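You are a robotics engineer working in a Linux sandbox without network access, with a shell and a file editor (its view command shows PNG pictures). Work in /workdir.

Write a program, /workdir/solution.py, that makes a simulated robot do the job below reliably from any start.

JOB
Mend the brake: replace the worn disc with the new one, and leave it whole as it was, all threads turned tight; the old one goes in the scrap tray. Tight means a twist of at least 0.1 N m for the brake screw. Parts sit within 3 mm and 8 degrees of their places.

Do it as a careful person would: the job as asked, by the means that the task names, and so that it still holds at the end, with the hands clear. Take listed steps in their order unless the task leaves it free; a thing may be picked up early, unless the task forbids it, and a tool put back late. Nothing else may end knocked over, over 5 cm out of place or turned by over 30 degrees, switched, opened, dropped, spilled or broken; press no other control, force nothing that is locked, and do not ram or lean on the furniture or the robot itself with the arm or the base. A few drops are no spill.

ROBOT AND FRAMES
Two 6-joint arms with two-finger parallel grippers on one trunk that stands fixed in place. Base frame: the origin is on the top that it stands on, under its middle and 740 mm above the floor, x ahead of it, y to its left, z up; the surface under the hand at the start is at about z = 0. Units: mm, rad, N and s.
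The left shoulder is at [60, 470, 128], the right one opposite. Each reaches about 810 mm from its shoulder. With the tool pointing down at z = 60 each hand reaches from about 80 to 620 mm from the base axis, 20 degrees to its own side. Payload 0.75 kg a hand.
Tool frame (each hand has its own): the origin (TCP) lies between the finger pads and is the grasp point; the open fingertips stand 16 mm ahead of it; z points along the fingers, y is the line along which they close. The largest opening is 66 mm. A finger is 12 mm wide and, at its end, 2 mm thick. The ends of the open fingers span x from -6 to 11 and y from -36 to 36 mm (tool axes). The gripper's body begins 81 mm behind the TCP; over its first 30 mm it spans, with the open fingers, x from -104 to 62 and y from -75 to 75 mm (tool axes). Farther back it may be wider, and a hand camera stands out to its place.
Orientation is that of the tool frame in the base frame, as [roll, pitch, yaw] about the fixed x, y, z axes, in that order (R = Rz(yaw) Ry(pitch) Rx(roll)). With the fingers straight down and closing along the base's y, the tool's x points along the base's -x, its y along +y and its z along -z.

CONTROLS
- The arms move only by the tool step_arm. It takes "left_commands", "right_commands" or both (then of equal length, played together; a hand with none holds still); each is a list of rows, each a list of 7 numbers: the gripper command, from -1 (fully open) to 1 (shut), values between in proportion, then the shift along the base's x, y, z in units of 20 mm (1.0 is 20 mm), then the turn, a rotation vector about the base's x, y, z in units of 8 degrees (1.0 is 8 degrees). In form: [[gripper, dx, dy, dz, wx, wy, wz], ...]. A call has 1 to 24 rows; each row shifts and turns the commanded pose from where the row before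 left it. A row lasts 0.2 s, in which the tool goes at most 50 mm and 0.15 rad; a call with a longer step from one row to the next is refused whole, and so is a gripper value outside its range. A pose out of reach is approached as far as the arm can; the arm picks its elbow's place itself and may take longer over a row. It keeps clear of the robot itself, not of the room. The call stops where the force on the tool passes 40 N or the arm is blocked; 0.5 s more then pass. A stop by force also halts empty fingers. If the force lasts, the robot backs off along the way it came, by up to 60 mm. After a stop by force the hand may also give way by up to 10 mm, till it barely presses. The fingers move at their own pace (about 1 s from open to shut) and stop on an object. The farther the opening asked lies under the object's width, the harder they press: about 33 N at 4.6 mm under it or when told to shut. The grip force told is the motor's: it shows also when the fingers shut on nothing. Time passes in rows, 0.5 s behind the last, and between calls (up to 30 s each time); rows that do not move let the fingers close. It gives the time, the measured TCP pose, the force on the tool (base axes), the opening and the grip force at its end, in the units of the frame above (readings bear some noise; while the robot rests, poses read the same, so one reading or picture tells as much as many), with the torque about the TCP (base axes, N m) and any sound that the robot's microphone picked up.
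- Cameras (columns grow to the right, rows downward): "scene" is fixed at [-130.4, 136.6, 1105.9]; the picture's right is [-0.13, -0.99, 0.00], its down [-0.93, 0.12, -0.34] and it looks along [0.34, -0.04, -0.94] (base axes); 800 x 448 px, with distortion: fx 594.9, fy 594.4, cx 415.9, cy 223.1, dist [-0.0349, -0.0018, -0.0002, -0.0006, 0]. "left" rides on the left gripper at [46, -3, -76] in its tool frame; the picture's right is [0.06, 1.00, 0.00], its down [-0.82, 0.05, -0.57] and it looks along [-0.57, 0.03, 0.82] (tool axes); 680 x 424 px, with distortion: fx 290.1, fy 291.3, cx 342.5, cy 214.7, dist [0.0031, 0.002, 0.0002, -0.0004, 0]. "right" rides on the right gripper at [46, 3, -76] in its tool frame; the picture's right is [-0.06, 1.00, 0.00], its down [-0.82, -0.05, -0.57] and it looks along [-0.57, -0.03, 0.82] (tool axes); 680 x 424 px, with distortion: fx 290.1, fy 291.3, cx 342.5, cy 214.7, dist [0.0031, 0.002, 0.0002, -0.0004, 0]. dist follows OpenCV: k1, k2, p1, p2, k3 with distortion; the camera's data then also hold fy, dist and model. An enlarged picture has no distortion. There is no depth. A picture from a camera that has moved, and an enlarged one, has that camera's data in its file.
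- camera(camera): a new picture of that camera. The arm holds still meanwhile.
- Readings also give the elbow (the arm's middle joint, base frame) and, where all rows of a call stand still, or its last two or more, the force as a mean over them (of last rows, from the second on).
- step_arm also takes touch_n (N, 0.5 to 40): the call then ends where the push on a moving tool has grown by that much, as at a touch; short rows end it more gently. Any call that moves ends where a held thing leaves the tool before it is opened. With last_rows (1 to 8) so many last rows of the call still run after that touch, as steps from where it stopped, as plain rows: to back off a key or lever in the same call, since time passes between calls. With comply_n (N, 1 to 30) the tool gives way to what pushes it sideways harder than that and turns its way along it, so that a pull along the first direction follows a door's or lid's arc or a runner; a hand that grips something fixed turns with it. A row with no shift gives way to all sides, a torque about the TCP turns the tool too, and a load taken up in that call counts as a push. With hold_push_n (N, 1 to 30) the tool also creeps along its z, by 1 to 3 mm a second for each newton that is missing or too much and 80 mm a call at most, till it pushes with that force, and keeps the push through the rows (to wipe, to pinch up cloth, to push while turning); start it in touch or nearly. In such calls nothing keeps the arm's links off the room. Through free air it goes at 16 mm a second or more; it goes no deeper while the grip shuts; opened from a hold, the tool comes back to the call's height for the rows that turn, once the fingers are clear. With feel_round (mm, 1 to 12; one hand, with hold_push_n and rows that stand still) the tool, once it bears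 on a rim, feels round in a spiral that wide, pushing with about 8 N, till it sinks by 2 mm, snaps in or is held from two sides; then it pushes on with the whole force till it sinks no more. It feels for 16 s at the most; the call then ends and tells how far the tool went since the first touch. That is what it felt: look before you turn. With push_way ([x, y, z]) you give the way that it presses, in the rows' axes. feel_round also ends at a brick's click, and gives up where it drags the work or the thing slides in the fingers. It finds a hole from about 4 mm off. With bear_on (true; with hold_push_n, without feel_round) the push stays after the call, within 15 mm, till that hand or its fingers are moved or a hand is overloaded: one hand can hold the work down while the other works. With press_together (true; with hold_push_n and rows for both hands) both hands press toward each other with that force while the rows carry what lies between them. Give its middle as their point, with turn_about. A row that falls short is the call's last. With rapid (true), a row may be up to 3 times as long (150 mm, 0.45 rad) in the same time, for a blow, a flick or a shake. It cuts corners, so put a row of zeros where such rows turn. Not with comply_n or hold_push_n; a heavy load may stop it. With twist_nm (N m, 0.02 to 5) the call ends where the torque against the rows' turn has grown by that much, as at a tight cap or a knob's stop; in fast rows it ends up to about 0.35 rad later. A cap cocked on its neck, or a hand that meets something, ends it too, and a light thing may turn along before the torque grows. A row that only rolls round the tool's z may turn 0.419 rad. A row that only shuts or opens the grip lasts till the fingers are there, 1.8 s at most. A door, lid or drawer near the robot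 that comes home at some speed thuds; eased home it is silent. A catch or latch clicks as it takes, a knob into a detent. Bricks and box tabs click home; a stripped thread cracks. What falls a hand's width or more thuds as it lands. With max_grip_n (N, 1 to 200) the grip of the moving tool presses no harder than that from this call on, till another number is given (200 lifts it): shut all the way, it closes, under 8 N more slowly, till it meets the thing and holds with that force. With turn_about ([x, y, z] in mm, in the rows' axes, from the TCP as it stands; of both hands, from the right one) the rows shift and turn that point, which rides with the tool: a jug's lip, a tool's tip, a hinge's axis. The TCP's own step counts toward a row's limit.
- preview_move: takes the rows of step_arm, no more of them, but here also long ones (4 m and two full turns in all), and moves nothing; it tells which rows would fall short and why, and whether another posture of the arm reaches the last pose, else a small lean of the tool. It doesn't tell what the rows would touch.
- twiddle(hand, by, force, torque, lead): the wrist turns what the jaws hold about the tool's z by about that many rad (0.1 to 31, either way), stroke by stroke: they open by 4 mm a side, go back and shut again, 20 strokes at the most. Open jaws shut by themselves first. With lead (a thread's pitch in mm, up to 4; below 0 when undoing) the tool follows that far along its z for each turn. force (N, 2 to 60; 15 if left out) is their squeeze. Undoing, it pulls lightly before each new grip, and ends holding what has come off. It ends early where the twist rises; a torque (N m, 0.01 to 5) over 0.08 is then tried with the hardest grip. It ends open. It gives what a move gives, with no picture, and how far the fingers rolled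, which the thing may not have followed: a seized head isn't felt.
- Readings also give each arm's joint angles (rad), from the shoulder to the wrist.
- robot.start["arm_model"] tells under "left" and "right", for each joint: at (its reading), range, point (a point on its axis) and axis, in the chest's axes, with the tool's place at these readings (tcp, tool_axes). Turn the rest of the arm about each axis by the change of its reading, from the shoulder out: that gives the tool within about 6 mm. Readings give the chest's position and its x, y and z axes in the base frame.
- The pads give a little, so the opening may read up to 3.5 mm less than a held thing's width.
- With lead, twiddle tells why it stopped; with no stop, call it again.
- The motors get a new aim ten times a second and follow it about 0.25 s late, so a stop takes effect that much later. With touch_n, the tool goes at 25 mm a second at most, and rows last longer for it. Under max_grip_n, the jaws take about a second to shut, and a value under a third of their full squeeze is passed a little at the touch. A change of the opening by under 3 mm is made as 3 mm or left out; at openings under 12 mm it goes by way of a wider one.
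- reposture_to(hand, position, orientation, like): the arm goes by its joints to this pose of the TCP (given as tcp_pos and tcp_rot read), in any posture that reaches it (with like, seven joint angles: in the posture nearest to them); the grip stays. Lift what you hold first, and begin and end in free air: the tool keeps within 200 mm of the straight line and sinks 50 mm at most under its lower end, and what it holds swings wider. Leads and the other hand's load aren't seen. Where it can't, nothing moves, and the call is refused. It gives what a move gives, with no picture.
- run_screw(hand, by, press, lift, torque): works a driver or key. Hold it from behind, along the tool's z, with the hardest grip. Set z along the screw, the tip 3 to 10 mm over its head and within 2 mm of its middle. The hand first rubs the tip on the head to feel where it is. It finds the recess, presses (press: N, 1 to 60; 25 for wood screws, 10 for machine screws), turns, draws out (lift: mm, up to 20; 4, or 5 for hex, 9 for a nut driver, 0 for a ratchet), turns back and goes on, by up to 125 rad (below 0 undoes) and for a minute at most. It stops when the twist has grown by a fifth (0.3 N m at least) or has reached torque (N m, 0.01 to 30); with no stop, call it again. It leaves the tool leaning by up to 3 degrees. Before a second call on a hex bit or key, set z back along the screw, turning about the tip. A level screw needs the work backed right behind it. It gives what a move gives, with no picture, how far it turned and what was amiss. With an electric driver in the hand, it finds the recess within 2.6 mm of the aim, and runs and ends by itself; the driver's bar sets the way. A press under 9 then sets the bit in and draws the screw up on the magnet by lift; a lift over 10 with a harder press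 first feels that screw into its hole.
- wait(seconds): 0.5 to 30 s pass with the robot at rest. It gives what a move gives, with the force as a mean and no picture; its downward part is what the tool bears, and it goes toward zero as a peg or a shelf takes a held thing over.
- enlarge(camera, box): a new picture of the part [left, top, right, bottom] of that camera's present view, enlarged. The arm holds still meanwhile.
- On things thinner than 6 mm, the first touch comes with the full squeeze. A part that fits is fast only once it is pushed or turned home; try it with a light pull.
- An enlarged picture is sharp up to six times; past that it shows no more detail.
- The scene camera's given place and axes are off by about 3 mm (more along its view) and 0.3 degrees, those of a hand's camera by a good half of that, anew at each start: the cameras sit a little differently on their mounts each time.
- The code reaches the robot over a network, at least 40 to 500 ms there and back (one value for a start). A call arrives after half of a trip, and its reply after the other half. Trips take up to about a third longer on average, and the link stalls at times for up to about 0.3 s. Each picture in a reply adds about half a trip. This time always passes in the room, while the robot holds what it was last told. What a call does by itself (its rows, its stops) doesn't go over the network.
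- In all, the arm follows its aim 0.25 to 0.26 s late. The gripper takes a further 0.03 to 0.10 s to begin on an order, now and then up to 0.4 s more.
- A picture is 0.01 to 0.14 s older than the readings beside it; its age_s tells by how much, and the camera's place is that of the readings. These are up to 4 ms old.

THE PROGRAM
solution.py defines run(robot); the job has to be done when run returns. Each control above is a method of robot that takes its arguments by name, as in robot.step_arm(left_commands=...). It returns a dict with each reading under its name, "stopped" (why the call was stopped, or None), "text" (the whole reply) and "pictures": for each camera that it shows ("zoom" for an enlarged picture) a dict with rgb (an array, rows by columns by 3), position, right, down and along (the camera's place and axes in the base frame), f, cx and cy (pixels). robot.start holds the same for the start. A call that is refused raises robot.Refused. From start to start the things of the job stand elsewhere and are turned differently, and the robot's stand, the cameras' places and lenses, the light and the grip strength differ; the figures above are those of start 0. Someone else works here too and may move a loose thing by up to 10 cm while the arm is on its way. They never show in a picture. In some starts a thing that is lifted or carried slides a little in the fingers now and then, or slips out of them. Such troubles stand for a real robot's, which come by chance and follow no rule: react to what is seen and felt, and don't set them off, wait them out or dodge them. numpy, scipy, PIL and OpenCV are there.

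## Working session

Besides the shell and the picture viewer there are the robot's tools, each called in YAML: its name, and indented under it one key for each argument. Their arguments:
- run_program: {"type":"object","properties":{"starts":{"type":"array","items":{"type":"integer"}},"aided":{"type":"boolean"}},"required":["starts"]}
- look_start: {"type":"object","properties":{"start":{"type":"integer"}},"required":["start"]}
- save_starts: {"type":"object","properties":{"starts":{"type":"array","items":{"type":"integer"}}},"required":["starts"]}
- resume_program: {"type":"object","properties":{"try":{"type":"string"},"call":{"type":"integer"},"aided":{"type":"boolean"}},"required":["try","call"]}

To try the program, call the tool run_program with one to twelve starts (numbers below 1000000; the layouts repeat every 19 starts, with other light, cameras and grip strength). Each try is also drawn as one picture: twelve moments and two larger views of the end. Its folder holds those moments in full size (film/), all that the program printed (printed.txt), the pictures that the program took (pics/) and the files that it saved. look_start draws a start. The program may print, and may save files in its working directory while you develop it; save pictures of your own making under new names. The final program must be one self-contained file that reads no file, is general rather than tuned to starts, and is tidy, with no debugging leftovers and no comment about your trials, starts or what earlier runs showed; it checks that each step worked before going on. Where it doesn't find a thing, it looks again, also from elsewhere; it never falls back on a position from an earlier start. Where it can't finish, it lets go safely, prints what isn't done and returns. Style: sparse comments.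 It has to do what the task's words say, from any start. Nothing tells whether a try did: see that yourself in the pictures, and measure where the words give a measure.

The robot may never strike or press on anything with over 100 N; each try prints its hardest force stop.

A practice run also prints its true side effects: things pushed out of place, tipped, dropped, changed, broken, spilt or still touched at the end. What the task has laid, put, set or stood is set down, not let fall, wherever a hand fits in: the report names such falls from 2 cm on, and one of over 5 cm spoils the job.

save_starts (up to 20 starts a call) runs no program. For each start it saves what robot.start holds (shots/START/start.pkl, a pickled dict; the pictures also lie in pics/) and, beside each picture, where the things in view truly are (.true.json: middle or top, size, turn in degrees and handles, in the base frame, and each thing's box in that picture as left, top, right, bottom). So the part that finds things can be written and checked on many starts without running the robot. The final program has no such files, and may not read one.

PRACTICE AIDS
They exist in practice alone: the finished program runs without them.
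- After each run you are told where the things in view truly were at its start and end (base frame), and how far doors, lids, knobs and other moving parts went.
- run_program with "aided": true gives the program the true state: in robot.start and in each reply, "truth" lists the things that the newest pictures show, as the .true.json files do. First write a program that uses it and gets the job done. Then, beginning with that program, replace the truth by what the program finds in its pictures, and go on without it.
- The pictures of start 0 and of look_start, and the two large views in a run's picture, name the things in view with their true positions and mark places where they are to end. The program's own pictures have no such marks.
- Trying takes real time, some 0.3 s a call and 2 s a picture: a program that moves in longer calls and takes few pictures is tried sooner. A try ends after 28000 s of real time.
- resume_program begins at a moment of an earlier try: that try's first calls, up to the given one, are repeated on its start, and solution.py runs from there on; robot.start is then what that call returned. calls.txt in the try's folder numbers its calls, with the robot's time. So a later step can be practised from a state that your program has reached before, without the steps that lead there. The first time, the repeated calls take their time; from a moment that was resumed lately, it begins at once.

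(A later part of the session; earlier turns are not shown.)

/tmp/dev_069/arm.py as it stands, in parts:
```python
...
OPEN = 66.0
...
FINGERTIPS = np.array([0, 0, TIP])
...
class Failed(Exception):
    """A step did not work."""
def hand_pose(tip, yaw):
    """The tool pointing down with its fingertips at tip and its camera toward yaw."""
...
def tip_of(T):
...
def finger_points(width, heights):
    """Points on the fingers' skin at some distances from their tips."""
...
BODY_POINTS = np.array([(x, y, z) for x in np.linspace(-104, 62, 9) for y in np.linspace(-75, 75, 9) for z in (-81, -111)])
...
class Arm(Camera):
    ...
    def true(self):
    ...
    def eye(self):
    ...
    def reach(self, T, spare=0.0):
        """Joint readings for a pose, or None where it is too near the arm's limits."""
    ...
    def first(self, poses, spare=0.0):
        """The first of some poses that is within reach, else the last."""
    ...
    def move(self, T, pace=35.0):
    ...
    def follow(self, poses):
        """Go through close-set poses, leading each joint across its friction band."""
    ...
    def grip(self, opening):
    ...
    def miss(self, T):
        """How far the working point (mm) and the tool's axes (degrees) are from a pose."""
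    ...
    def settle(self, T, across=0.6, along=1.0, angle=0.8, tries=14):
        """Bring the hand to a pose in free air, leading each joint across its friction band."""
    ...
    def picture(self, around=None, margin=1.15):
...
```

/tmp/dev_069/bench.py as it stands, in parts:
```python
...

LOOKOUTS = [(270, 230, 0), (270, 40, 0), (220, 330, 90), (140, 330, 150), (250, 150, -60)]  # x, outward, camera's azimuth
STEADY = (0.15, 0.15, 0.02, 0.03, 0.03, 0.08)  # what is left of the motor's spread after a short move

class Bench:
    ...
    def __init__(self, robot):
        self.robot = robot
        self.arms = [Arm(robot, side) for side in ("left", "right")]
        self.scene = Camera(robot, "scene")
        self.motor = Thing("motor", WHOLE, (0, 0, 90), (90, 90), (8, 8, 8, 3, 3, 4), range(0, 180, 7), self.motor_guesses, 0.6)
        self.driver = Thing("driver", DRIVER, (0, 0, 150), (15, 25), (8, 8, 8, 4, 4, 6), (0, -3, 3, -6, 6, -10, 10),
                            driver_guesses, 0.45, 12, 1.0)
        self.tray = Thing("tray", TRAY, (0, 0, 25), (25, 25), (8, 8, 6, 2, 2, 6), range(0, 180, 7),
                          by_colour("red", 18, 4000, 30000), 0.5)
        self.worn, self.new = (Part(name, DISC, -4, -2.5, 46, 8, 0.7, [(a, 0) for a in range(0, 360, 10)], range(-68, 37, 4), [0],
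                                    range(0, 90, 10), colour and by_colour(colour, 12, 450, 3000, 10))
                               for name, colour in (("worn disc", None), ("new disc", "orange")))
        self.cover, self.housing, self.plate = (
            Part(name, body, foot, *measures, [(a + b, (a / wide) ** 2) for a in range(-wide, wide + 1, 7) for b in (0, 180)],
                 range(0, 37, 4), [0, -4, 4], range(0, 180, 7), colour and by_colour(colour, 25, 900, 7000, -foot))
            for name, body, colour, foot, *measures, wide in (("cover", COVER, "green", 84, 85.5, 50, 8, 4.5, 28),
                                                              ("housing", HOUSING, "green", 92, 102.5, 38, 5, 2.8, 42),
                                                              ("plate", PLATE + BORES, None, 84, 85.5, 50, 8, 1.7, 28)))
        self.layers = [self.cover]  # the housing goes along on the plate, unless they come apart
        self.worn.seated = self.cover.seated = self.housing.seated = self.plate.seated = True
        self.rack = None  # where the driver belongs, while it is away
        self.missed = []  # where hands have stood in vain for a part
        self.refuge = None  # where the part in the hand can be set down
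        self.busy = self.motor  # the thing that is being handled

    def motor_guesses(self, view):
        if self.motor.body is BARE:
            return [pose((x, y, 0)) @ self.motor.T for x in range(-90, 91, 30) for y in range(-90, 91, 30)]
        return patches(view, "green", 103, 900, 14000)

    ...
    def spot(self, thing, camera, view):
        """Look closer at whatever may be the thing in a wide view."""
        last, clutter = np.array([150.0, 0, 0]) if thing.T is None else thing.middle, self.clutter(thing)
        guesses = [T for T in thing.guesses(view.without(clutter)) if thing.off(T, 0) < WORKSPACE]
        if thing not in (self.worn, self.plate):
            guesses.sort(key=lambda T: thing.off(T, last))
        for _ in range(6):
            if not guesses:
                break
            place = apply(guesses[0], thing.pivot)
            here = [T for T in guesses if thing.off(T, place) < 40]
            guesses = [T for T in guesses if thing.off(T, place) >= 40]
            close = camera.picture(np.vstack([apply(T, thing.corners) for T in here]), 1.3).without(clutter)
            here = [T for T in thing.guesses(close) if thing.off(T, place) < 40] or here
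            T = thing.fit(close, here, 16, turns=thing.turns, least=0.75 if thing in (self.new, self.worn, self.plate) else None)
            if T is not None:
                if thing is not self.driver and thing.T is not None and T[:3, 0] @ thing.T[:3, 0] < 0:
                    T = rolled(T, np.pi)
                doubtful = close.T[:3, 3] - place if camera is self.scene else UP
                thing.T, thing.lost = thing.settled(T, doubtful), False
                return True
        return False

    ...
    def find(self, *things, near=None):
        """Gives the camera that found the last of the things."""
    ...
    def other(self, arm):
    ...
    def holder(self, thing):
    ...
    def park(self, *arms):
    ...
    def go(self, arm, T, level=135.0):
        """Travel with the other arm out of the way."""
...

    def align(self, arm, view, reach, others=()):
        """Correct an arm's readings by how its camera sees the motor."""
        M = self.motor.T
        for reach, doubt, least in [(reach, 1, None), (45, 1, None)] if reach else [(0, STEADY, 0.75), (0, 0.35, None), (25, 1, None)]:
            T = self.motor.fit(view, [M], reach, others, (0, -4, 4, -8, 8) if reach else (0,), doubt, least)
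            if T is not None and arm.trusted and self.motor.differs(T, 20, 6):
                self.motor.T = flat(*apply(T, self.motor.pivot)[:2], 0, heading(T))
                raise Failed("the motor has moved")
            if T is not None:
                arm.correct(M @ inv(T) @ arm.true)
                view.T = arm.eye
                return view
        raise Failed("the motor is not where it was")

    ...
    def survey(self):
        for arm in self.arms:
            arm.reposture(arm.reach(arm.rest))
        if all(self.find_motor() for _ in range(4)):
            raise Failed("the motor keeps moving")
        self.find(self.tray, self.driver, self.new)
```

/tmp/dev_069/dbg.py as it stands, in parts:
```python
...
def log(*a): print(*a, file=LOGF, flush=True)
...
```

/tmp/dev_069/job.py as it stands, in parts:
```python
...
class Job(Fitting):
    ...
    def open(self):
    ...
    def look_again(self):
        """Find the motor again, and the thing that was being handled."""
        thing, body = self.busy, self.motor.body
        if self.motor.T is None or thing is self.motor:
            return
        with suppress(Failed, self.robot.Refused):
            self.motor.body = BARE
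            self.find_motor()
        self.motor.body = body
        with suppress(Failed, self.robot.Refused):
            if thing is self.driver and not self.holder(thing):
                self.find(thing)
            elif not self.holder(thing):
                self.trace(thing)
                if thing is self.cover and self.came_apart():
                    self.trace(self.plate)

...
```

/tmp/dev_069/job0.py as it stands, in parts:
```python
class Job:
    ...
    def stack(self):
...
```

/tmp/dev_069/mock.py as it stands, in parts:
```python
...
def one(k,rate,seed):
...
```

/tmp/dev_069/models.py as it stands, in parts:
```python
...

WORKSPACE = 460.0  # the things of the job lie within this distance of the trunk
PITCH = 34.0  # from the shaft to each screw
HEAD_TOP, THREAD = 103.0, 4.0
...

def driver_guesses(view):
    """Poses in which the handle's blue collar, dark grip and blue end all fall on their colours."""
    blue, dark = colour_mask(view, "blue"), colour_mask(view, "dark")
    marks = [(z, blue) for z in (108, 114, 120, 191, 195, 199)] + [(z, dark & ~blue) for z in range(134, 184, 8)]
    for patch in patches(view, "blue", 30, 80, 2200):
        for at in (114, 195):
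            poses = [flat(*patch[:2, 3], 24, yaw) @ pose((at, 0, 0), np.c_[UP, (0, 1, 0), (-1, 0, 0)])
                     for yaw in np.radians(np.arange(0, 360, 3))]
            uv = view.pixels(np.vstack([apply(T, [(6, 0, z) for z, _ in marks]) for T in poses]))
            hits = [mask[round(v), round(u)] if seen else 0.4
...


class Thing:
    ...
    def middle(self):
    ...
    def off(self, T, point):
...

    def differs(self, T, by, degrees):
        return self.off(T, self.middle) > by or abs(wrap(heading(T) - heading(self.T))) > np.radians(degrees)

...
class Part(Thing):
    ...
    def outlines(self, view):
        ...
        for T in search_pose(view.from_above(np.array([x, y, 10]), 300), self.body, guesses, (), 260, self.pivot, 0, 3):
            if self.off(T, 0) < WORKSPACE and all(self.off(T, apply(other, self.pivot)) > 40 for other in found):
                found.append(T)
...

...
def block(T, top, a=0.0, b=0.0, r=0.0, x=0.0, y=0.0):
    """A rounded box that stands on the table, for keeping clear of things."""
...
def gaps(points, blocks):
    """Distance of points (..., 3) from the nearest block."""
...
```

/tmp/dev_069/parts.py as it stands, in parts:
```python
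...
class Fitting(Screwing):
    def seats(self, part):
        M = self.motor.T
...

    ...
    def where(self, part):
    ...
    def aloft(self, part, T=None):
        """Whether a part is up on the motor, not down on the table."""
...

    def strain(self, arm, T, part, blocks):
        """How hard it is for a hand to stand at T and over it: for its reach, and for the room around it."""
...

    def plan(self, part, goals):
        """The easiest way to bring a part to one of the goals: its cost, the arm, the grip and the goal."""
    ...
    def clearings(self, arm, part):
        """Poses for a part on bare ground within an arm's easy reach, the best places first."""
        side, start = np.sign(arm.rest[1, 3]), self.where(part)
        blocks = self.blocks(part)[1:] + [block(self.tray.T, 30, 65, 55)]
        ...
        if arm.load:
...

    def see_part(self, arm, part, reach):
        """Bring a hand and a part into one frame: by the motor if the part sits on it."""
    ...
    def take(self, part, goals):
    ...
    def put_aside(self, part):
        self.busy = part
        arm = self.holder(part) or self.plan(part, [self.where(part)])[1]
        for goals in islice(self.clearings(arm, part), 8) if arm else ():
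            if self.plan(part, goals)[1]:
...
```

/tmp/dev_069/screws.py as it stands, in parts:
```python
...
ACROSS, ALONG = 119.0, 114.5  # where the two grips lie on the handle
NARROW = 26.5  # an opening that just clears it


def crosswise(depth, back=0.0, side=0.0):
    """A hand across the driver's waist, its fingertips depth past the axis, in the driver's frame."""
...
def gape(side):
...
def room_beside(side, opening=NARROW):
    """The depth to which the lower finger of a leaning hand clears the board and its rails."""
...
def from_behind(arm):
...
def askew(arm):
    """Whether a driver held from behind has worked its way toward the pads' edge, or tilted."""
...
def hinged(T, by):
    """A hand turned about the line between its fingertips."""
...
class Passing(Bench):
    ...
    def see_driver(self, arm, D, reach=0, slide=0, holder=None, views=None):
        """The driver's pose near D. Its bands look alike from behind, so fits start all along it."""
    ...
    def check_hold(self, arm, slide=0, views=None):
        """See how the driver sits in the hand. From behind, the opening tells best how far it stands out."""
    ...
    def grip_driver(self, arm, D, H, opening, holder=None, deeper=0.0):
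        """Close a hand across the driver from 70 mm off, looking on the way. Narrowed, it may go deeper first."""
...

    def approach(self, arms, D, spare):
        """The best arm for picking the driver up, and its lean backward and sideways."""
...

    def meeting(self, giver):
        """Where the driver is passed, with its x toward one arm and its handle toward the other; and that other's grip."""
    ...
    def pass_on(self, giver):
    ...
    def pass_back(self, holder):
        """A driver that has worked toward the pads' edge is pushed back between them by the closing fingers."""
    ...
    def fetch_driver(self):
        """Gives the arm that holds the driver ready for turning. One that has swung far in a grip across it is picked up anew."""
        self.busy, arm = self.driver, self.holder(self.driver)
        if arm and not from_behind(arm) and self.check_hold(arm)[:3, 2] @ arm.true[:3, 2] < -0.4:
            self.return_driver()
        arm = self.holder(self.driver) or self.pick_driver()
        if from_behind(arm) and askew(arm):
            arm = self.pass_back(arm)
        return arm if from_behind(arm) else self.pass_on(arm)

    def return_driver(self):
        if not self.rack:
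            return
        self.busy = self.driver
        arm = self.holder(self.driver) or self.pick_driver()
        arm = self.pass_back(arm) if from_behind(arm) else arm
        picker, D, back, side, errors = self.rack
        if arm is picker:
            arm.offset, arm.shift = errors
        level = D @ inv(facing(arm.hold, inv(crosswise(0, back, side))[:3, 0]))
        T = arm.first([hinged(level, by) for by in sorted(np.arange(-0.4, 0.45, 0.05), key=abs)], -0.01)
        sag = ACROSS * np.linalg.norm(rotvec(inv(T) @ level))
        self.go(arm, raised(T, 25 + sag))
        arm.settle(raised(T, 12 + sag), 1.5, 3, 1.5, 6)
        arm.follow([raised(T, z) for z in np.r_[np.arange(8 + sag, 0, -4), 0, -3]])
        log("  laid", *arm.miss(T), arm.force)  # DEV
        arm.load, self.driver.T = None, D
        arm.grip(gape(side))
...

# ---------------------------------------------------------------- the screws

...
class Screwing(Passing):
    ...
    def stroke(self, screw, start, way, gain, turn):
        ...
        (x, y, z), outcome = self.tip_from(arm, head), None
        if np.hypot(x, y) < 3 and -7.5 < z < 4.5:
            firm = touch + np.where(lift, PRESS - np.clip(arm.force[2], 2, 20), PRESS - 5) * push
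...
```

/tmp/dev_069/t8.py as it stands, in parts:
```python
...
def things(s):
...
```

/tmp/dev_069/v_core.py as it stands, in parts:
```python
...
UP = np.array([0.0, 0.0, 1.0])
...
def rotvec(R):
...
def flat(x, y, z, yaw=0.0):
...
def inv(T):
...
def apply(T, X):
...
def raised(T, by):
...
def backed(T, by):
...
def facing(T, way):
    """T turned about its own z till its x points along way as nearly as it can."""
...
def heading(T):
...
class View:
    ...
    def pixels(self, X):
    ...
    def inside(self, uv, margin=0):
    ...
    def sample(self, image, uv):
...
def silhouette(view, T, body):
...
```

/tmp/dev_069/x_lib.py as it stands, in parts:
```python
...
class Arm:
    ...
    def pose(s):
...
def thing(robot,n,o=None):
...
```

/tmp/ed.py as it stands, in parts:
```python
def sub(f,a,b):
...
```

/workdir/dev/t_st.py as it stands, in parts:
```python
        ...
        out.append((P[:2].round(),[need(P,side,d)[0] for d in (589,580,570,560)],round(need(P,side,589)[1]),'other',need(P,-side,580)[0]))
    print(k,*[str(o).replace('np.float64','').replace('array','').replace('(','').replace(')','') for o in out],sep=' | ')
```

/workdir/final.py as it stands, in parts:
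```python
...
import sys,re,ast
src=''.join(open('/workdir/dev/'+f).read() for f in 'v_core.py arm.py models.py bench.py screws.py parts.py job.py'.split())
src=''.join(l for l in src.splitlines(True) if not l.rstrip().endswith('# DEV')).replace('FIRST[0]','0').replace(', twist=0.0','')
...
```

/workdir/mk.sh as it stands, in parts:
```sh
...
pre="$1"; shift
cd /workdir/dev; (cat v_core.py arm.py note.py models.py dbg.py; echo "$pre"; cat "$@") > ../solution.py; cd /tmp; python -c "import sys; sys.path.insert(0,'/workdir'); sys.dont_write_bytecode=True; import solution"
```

```bash
cd /workdir; python - <<'E'
import sys,re; sys.path.insert(0,'/tmp')
from ed import sub
# search range
sub('models.py','''WORKSPACE = 460.0  # the things of the job lie within this distance of the trunk
''','''WORKSPACE, BOUNCE = 460.0, 320.0  # how far the things of the job lie from the trunk, or else from where they fell
''')
sub('models.py','''    def differs(self, T, by, degrees):''','''    def may_lie(self, T):
        at = apply(T, self.pivot)
        return np.hypot(*at[:2]) < WORKSPACE or self.T is not None and np.hypot(*(at - self.middle)[:2]) < BOUNCE

    def differs(self, T, by, degrees):''')
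sub('models.py','''            if self.off(T, 0) < WORKSPACE and all(self.off(T, apply(other, self.pivot)) > 40 for other in found):''','''            if all(self.off(T, apply(other, self.pivot)) > 40 for other in found):''')
sub('bench.py','''if thing.off(T, 0) < WORKSPACE]''','''if thing.may_lie(T)]''')
sub('bench.py','''LOOKOUTS = [(270, 230, 0), (270, 40, 0), (220, 330, 90), (140, 330, 150), (250, 150, -60)]  # x, outward, camera's azimuth''',
'''# x, outward, camera's azimuth
LOOKOUTS = [(270, 230, 0), (270, 40, 0), (220, 330, 90), (140, 330, 150), (250, 150, -60), (280, 450, 180), (340, 560, 0)]''')
sub('models.py','''def driver_guesses(view):''','''def lying(point, yaw, at):
    """The driver lying level, with the place that is at mm from its tip on a point."""
    return flat(*point, yaw) @ pose((at, 0, 0), np.c_[UP, (0, 1, 0), (-1, 0, 0)])


def driver_guesses(view):''')
sub('models.py','''            poses = [flat(*patch[:2, 3], 24, yaw) @ pose((at, 0, 0), np.c_[UP, (0, 1, 0), (-1, 0, 0)])
                     for yaw in np.radians(np.arange(0, 360, 3))]''','''            poses = [lying((*patch[:2, 3], 24), yaw, at) for yaw in np.radians(np.arange(0, 360, 3))]''')
sub('job.py','''                self.find(thing)
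''','''                self.find(thing, near=thing.middle)
''')
# move the table knowledge to Bench
s=open('dev/parts.py').read()
a=s.index('    def seats(self, part):'); b=s.index('    def strain(self')
moved=s[a:b]; open('dev/parts.py','w').write(s[:a]+s[b:])
sub('parts.py',s[s.index('        side, start = np.sign(arm.rest[1, 3]), self.where(part)'):s.index('    def see_part(')],'''        side, start, (X, room) = np.sign(arm.rest[1, 3]), self.where(part), self.bare_ground(arm, part)
        spare, out = room(X) - part.radius - 8, X[..., 0] + 0.24 * side * X[..., 1] - 215
        cost = np.abs(out) / 40 - np.minimum(spare, 20) / 8 + np.linalg.norm(X - apply(start, part.pivot), axis=2) / 300
        cost[(spare <= 0) | (X[..., 0] > self.front)] = np.inf
        while np.isfinite(cost.min()):
            at = X[np.unravel_index(cost.argmin(), cost.shape)]
            cost[np.linalg.norm(X - at, axis=2) < 30] = np.inf
            poses = [flat(*at[:2], 4 - part.foot, heading(start) + a) for a in np.radians(sorted(range(-180, 180, 15), key=abs))]
            yield [T for T in poses if room(apply(T, np.outer((1, -1), (part.length, 0, 0)))).min() > 8]

''')
bare='''    def bare_ground(self, arm, moving):
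        """A grid of points on an arm's side of the table, and a function that tells how much free ground lies around points."""
        side, blocks = np.sign(arm.rest[1, 3]), self.blocks(moving)[1:] + [block(self.tray.T, 30, 65, 55)]
        arm.opening = arm.opening if arm.load else OPEN
        self.go(arm, hand_pose((190, side * 210, 220) if arm.load else (260, side * 210, 340), 0), 200)
        view = arm.picture()
        if arm.load:
            view.blind |= cv2.dilate(silhouette(view, arm.true @ arm.hold, moving.body), np.ones((15, 15)))
        X = np.stack(np.meshgrid(np.arange(60, 340, 2.0), side * np.arange(-40, 440, 2.0), 4.0, indexing="ij"), -1)[:, :, 0]
        uv = view.pixels(X.reshape(-1, 3))
        tone = view.sample(view.tone, uv.reshape(*X.shape[:2], 2))
        edge = np.hypot(*(cv2.Sobel(cv2.GaussianBlur(tone, (0, 0), 0.8), cv2.CV_32F, k, 1 - k) / 8 for k in (0, 1))).max(2)
        bare = (edge < np.clip(3 * np.median(edge), 3.5, 7)) & view.inside(uv).reshape(edge.shape) & (gaps(X, blocks) > 5)
        room = 2 * cv2.distanceTransform(np.pad(bare, 1).astype(np.uint8), cv2.DIST_L2, 5)[1:-1, 1:-1]
        cv2.imwrite("edge%d.png" % len(LOG), np.hstack([tone[..., ::-1], np.dstack([edge * 25] * 3), np.dstack([room * 4] * 3)]).clip(0, 255).astype(np.uint8))  # DEV
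        return X, lambda points: view.sample(room, ((points - X[0, 0]) / (2, 2 * side, 1))[..., 1::-1])

'''
sub('bench.py','''    def motor_guesses(self, view):''',moved+'''    def motor_guesses(self, view):''')
sub('bench.py','''    def align(self, arm''',bare+'''    def align(self, arm''')
sub('bench.py','''        self.find(self.tray, self.driver, self.new)
''','''        self.find(self.tray, self.driver, self.new)
        self.front = 70 + max(self.motor.middle[0], self.driver.middle[0])
''')
sub('bench.py','''        self.missed = []''','''        self.front = None  # how far ahead things may be set down; beyond stands the leaflet
        self.missed = []''')
# driver
s=open('dev/screws.py').read()
sub('screws.py',s[s.index('    def approach(self'):s.index('    def meeting(self')],'''    def unhindered(self, points):
        """Whether points of a hand or of the driver are clear of the tall things."""
        M = self.motor.T
        return gaps(points, [block(np.eye(4), 75, r=52), block(np.eye(4), 600, r=32), block(M, 14, 60, 50), block(M, 112, 46, 31),
                             block(self.tray.T, 30, 65, 55), block(flat(self.front + 100, 0, 0), 280, 20, 250)]).min() > 3

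    def approaches(self, arms, D, spare, careful=True):
        """The ways to a grip across the driver at D, the best first: an arm, and its lean backward and sideways."""
        def cost(choice):
            arm, back, side = choice
            far = np.linalg.norm(arm.rest[:3, 3] - D[:3, 3]) / 1000 - 5 * bool(self.rack and self.rack[0] is arm)
            return far + abs(side) + 1.5 * back + max(0, 4.5 - room_beside(side)) / 5

        hand = np.vstack([BODY_POINTS, finger_points(36, (0, 20, 45))])
        for arm, back, side in sorted(product(arms, np.radians(range(0, 31, 5)), np.radians(range(-60, 61))), key=cost):
            poses = [backed(D @ crosswise(room_beside(side), back, side), by) for by in (0, 60)]
            if all(arm.reach(T, spare) is not None and (not careful or self.unhindered(apply(T, hand))) for T in poses):
                yield arm, back, side

    def approach(self, arms, D, spare):
        for careful in (True, False):
            for way in self.approaches(arms, D, spare, careful):
                return way
        raise Failed("the driver is out of reach")

    def ahead(self, arm, T):
        """A hand with the driver at T, moved forward to where a driver that falls stays within reach."""
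        while tip_of(T)[0] < 100:
            P = pose((20, 0, 0)) @ T
            if arm.reach(P, 0.02) is None or not self.unhindered(np.vstack([apply(P, BODY_POINTS), apply(P @ arm.hold, AXIS)])):
                break
            T = P
        return T

    def pick_driver(self):
        if self.driver.lost:
            raise Failed("the driver is not found")
        D = facing(self.driver.T, UP)
        arm, back, side = self.approach(self.arms, D, 0.0)
        arm.opening, arm.focus = OPEN, FINGERTIPS
        self.go(arm, backed(D @ crosswise(0, back, side), 60))
        D = facing(self.see_driver(arm, D, 25), UP)
        arm, back, side = self.approach([arm], D, 0.022)
        depth = room_beside(side, gape(side))
        log("pick", arm.side, np.degrees([back, side]), gape(side), depth, room_beside(side))  # DEV
        D = self.grip_driver(arm, D, crosswise(depth, back, side), gape(side), None, room_beside(side) - depth)
        self.rack = self.rack or (arm, D, back, side, (arm.offset, arm.shift))
        arm.move(raised(arm.true, 40), 15)
        arm.move(self.ahead(arm, arm.true), 20)
        self.check_hold(arm)
        return arm

    def lay_driver(self, arm, D, back, side):
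        level = D @ inv(facing(arm.hold, inv(crosswise(0, back, side))[:3, 0]))
        T = arm.first([hinged(level, by) for by in sorted(np.arange(-0.4, 0.45, 0.05), key=abs)], -0.01)
        sag = ACROSS * np.linalg.norm(rotvec(inv(T) @ level))
        self.go(arm, self.ahead(arm, raised(T, 35 + sag)))
        arm.move(raised(T, 35 + sag), 20)
        arm.settle(raised(T, 12 + sag), 1.5, 3, 1.5, 6)
        arm.follow([raised(T, z) for z in np.r_[np.arange(8 + sag, 0, -4), 0, -3]])
        log("  laid", *arm.miss(T), arm.force)  # DEV
        arm.load, self.driver.T = None, D
        arm.grip(gape(side))
        arm.move(backed(arm.true, 45), 15)
        self.driver.T = self.see_driver(arm, D, 10)

    def ferry(self, arm):
        """Lay the driver on bare ground from where the other arm can take it."""
        other, (X, room) = self.other(arm), self.bare_ground(arm, self.driver)
        spots = sorted(X[::8, ::8].reshape(-1, 3), key=lambda at: np.linalg.norm(at - other.points[0]))
        poses = (lying((*at[:2], 15), yaw, ACROSS) for at in spots for yaw in np.radians(range(0, 360, 20)))
        for D in islice((D for D in poses if room(apply(D, AXIS)).min() > 22 and self.unhindered(apply(D, AXIS))), 150):
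            for _, (_, back, side) in zip(self.approaches([other], D, 0.04), self.approaches([arm], D, 0.04)):
                log("ferry", apply(D, AXIS[::4]), np.degrees([back, side]))  # DEV
                return self.lay_driver(arm, D, back, side)
        raise Failed("the driver can't be handed over")

    def hold_driver(self):
        """Gives the arm that holds the driver. A grip across it is for the arm that reaches its rack."""
        self.busy = self.driver
        for _ in range(3):
            arm = self.holder(self.driver) or self.pick_driver()
            if from_behind(arm) or arm is self.rack[0]:
                return arm
            self.ferry(arm)
        raise Failed("the driver can't be handed over")

''')
s=open('dev/screws.py').read()
sub('screws.py',s[s.index('        self.busy, arm = self.driver, self.holder(self.driver)'):s.index('# ---------------------------------------------------------------- the screws')],'''        arm = self.holder(self.driver)
        if arm and not from_behind(arm) and self.check_hold(arm)[:3, 2] @ arm.true[:3, 2] < -0.4:
            self.return_driver()
        arm = self.hold_driver()
        if from_behind(arm) and askew(arm):
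            arm = self.pass_back(arm)
        return arm if from_behind(arm) else self.pass_on(arm)

    def return_driver(self):
        if not self.rack:
            return
        arm = self.hold_driver()
        arm = self.pass_back(arm) if from_behind(arm) else arm
        _, D, back, side, (arm.offset, arm.shift) = self.rack
        self.lay_driver(arm, D, back, side)
        if self.driver.off(D, self.driver.middle) > 25:
            raise Failed("the driver did not stay in its place")
        self.rack = None
        self.park(arm)


''')
sub('screws.py','''NARROW = 26.5  # an opening that just clears it
''','''NARROW = 26.5  # an opening that just clears it
AXIS = np.outer(np.linspace(0, 204, 9), UP)
''')
sub('screws.py','-7.5 < z < 4.5','abs(z) < 7.5')
sub('parts.py','''        self.busy = part
        arm, G = self.take(part, [self.tray.T @ flat(0, 0, 8, a) for a in np.radians(range(0, 360, 20))])
''','''        self.busy, goals = part, [self.tray.T @ flat(0, 0, 8, a) for a in np.radians(range(0, 360, 20))]
        if not self.aloft(part) and self.plan(part, goals)[1] is None:
            self.put_aside(part)
        arm, G = self.take(part, goals)
''')
E
./mk.sh "" bench.py screws.py parts.py job.py; (V=1 python dev/mock.py 0 0 1 2 3 4 5 6 7 8 9 > /tmp/m0a.txt 2>&1 &) ; V=1 python dev/mock.py 0 10 11 12 13 14 15 16 17 18 > /tmp/m0b.txt 2>&1; sleep 15; cat /tmp/m0a.txt /tmp/m0b.txt | grep '^==\|^pick\|Error\|TROUBLE\|Not done' | cut -c1-120 | awk '/^pick/{p=p" | "$2" "$3$4$5$6; next} {print $0, p; p=""}' | sed 's/np.float64//g'
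```

```text
== layout 0 sim 1034 s, 655 calls, cpu 11 s {1: (0.0), -1: (0.0)} []  | left [0.0.]35.010.0 | left [0.0.]35.010.0
== layout 1 sim 1045 s, 655 calls, cpu 10 s {1: (0.0), -1: (0.0)} []  | left [0.0.]35.010.0 | left [0.0.]35.010.0
== layout 2 sim 990 s, 641 calls, cpu 7 s {1: (0.0), -1: (0.0)} []  | left [0.0.]35.010.0 | left [0.0.]35.010.0
== layout 3 sim 976 s, 625 calls, cpu 8 s {1: (0.0), -1: (0.0)} []  | right [0.-38.]31.921692623371708 | right [0.-38.]31.921692623371708
== layout 4 sim 1029 s, 652 calls, cpu 11 s {1: (0.0), -1: (0.0)} []  | left [0.-15.]33.705904774487394 | left [0.-15.]33.705904774487394
== layout 5 sim 1074 s, 657 calls, cpu 9 s {1: (0.0), -1: (0.0)} []  | left [0.0.]35.010.0 | left [0.0.]35.010.0
== layout 6 sim 1005 s, 628 calls, cpu 8 s {1: (0.0), -1: (0.0)} []  | right [0.-12.]33.9604415459112 | right [0.-12.]33.9604415459112
== layout 7 sim 1007 s, 635 calls, cpu 9 s {1: (0.0), -1: (0.0)} []  | left [0.0.]35.010.0 | left [0.0.]35.010.0
== layout 8 sim 1092 s, 678 calls, cpu 10 s {1: (0.0), -1: (0.0)} []  | left [0.0.]35.010.0 | left [0.0.]35.010.0
== layout 9 sim 970 s, 616 calls, cpu 8 s {1: (0.0), -1: (0.0)} []  | left [0.0.]35.010.0 | left [0.0.]35.010.0
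== layout 10 sim 998 s, 631 calls, cpu 9 s {1: (0.0), -1: (0.0)} []  | right [10.-51.]31.114270192715146 | right [10.-51.]31.114270192715146
== layout 11 sim 963 s, 611 calls, cpu 8 s {1: (0.0), -1: (0.0)} []  | left [0.0.]35.010.0 | left [0.0.]35.010.0
== layout 12 sim 1015 s, 632 calls, cpu 8 s {1: (0.0), -1: (0.0)} []  | right [0.-8.]34.304134495199676 | right [0.-8.]34.304134495199676
== layout 13 sim 970 s, 619 calls, cpu 8 s {1: (0.0), -1: (0.0)} []  | left [0.0.]35.010.0 | left [0.0.]35.010.0
== layout 14 sim 991 s, 622 calls, cpu 9 s {1: (0.0), -1: (0.0)} []  | right [0.-33.]32.27680482492487 | right [0.-33.]32.27680482492487
== layout 15 sim 988 s, 621 calls, cpu 9 s {1: (0.0), -1: (0.0)} []  | right [0.-28.]32.652642186070544 | right [0.-28.]32.652642186070544
== layout 16 sim 1030 s, 647 calls, cpu 9 s {1: (0.0), -1: (0.0)} []  | left [0.0.]35.010.0 | left [0.0.]35.010.0
== layout 17 sim 1022 s, 643 calls, cpu 11 s {1: (0.0), -1: (0.0)} []  | left [0.0.]35.010.0 | left [0.0.]35.010.0
== layout 18 sim 1335 s, 908 calls, cpu 18 s {1: (0.0), -1: (0.0)} []  | left [0.0.]35.010.0 | left [0.0.]35.010.0
```

```bash
cd /workdir; grep -A400 "^== layout 17" /tmp/m0b.txt | grep "TURNED" | awk '{print $(NF-2)}' | sort | uniq -c; cat > dev/t41.py <<'E'
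"""mock: the driver falls to random places; can it be put back?"""
import sys; rate=sys.argv; ks=sys.argv[1:]; sys.argv=['x','0']
exec(open('/workdir/dev/mock.py').read())
import io,contextlib
rng=np.random.default_rng(1)
def run(robot):
    job=S.Job(robot); job.survey(); out=[]
    for n in range(8):
        arm=job.fetch_driver(); job.park(*job.arms); rack=job.rack; side=np.sign(arm.rest[1,3])
        while True:
            D=lying((rng.uniform(60,330),side*rng.uniform(-100,520),14),rng.uniform(0,6.3),ACROSS)
            if gaps(apply(D,AXIS),job.blocks(None)[1:-3]).min()>12 and job.unhindered(apply(D,AXIS)): break
        arm.load=None; arm.grip(66); job.driver.T=D; logs=[]; S.log=lambda *a:logs.append(a); t=time.time()
        try: job.return_driver(); r='ok'
        except Failed as e: r=str(e)
        print('  ',np.round(apply(D,ACROSS*UP))[:2],r,[np.round(a[1][1,:2]) if a[0]=='ferry' else (a[1][0],np.round(a[2])) for a in logs if a[0] in('ferry','pick')],'%.0fs'%(time.time()-t))
        for a in job.arms: a.load=None; a.grip(66)
        job.rack=None; job.driver.T=rack[1]
S.run=run
for k in ks: one(int(k),0,int(k))
E
(python dev/t41.py 4 0 1 > /tmp/a.txt 2>&1 &); python dev/t41.py 10 12 18 > /tmp/b.txt 2>&1; sleep 5; cat /tmp/a.txt /tmp/b.txt | sed 's/array//g; s/np.float64//g; s/  */ /g' | cut -c1-150
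```

```text
      2 False
      5 None
     20 True
 [ 198. -489.] the driver can't be handed over [('r', ([ 0., -9.]))] 1s
 [ 320. -349.] the driver can't be handed over [('r', ([ 0., -1.]))] 1s
 [ 270. -280.] the driver can't be handed over [('r', ([ 0., -24.]))] 1s
 [ 198. -217.] the driver can't be handed over [('r', ([ 0., -1.]))] 1s
 [ 293. -443.] the driver can't be handed over [('r', ([0., 0.]))] 1s
 [ 254. -418.] the driver can't be handed over [('r', ([0., 0.]))] 1s
 [ 283. -449.] the driver can't be handed over [('r', ([0., 0.]))] 1s
 [ 256. -305.] the driver can't be handed over [('r', ([ 0., 12.]))] 1s
== layout 4 sim 793 s, 515 calls, cpu 10 s {1: 0.0, -1: 0.0} []
 [ 294. -292.] the driver can't be handed over [('r', ([ 0., -12.]))] 1s
 [248. 20.] ok [('l', ([0., 0.]))] 1s
 [ 218. -421.] the driver can't be handed over [('r', ([0., 1.]))] 1s
 [ 322. -380.] the driver can't be handed over [('r', ([0., 0.]))] 1s
 [ 265. -270.] the driver can't be handed over [('r', ([ 0., -12.]))] 1s
 [289. 23.] ok [('l', ([ 25., -34.]))] 1s
 [ 229. -330.] the driver can't be handed over [('r', ([0., 0.]))] 1s
 [ 193. -502.] the driver can't be handed over [('r', ([ 0., -10.]))] 1s
== layout 0 sim 834 s, 537 calls, cpu 9 s {1: 0.0, -1: 0.0} []
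 [304. 90.] ok [('l', ([0., 0.]))] 0s
 [ 181. -131.] the driver can't be handed over [('r', ([ 0., 15.]))] 1s
 [ 94. -38.] the driver can't be handed over [('r', ([ 5., 31.]))] 1s
 [ 293. -354.] the driver can't be handed over [('r', ([0., 0.]))] 1s
 [ 69. -16.] ok [('l', ([10., 37.]))] 1s
 [72. -8.] the driver is out of reach [] 0s
 [ 205. -180.] ok [('l', ([ 0., 34.]))] 1s
 [ 318. -394.] the driver can't be handed over [('r', ([0., 0.]))] 1s
== layout 1 sim 827 s, 535 calls, cpu 8 s {1: 0.0, -1: 0.0} []
 [320. 349.] the driver can't be handed over [('l', ([0., 0.]))] 1s
 [199. -28.] ok [('r', ([0., 0.]))] 1s
 [270. 280.] the driver can't be handed over [('l', ([ 0., 37.]))] 1s
 [293. 443.] the driver can't be handed over [('l', ([ 0., -5.]))] 1s
 [134. -96.] ok [('r', ([0., 8.]))] 0s
 [254. 418.] the driver can't be handed over [('l', ([0., 0.]))] 1s
 [283. 449.] the driver can't be handed over [('l', ([0., 0.]))] 1s
 [256. 305.] the driver can't be handed over [('l', ([ 0., -25.]))] 1s
== layout 10 sim 884 s, 559 calls, cpu 11 s {1: 0.0, -1: 0.0} []
 [329. 51.] ok [('r', ([10., 0.]))] 1s
 [80. 60.] the driver is out of reach [] 0s
 [90. 26.] ok [('r', ([ 0., -33.]))] 1s
 [322. 380.] the driver can't be handed over [('l', ([0., 0.]))] 1s
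 [289. -23.] ok [('r', ([0., 0.]))] 1s
 [193. 502.] the driver can't be handed over [('l', ([ 0., -9.]))] 1s
 [304. -90.] ok [('r', ([ 0., 34.]))] 0s
 [158. 372.] the driver can't be handed over [('l', ([ 0., -9.]))] 1s
== layout 12 sim 827 s, 530 calls, cpu 9 s {1: 0.0, -1: 0.0} []
 [ 181. -131.] ok [('l', ([ 30., -33.]))] 0s
 [ 293. -354.] the driver can't be handed over [('r', ([0., 0.]))] 1s
 [254. -71.] ok [('l', ([0., 6.]))] 0s
 [ 318. -394.] the driver can't be handed over [('r', ([0., 0.]))] 1s
 [ 288. -482.] the driver can't be handed over [('r', ([0., 0.]))] 1s
 [ 92. -123.] the driver can't be handed over [('r', ([ 0., -21.]))] 1s
 [222. -61.] the driver is out of reach [] 0s
 [ 320. -367.] the driver can't be handed over [('r', ([0., 0.]))] 1s
== layout 18 sim 822 s, 523 calls, cpu 8 s {1: 0.0, -1: 0.0} []
```

```bash
cd /workdir && wc -l dev/bench.py dev/screws.py dev/parts.py dev/job.py && cat mk.sh && ls dev | head -100
```

```text
  217 dev/bench.py
  436 dev/screws.py
  354 dev/parts.py
  151 dev/job.py
 1158 total
#!/bin/sh
# usage: mk.sh "prelude" files...
pre="$1"; shift
cd /workdir/dev; (cat v_core.py arm.py note.py models.py dbg.py; echo "$pre"; cat "$@") > ../solution.py; cd /tmp; python -c "import sys; sys.path.insert(0,'/workdir'); sys.dont_write_bytecode=True; import solution"
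X9.npy
arm.py
bench.py
dbg.py
drivers.pkl
dv.py
job.py
job0.py
lay.py
layouts.pkl
mock.py
models.py
mont.py
note.py
old
parts.py
screw.py
screws.py
sets.pkl
t1.py
t10.py
t11.py
t12.py
t13.py
t14.py
t15.py
t16.py
t17.py
t18.py
t19.py
t2.py
t20.py
t21.py
t22.py
t23.py
t24.py
t25.py
t26.py
t27.py
t28.py
t29.py
t3.py
t30.py
t31.py
t32.py
t33.py
t34.py
t35.py
t36.py
t37.py
t38.py
t39.py
t4.py
t40.py
t41.py
t5.py
t6.py
t7.py
t8.py
t9.py
t_off.py
t_st.py
t_tau.py
v_core.py
x1.py
x10.py
x11.py
x12.py
x13.py
x14.py
x15.py
x16.py
x16a.py
x17.py
x17a.py
x18.py
x19.py
x2.py
x20.py
x21.py
x22.py
x23.py
x24.py
x25.py
x26.py
x27.py
x28.py
x29.py
x3.py
x4.py
x5.py
x6.py
x7.py
x8.py
x9.py
x_lib.py
```

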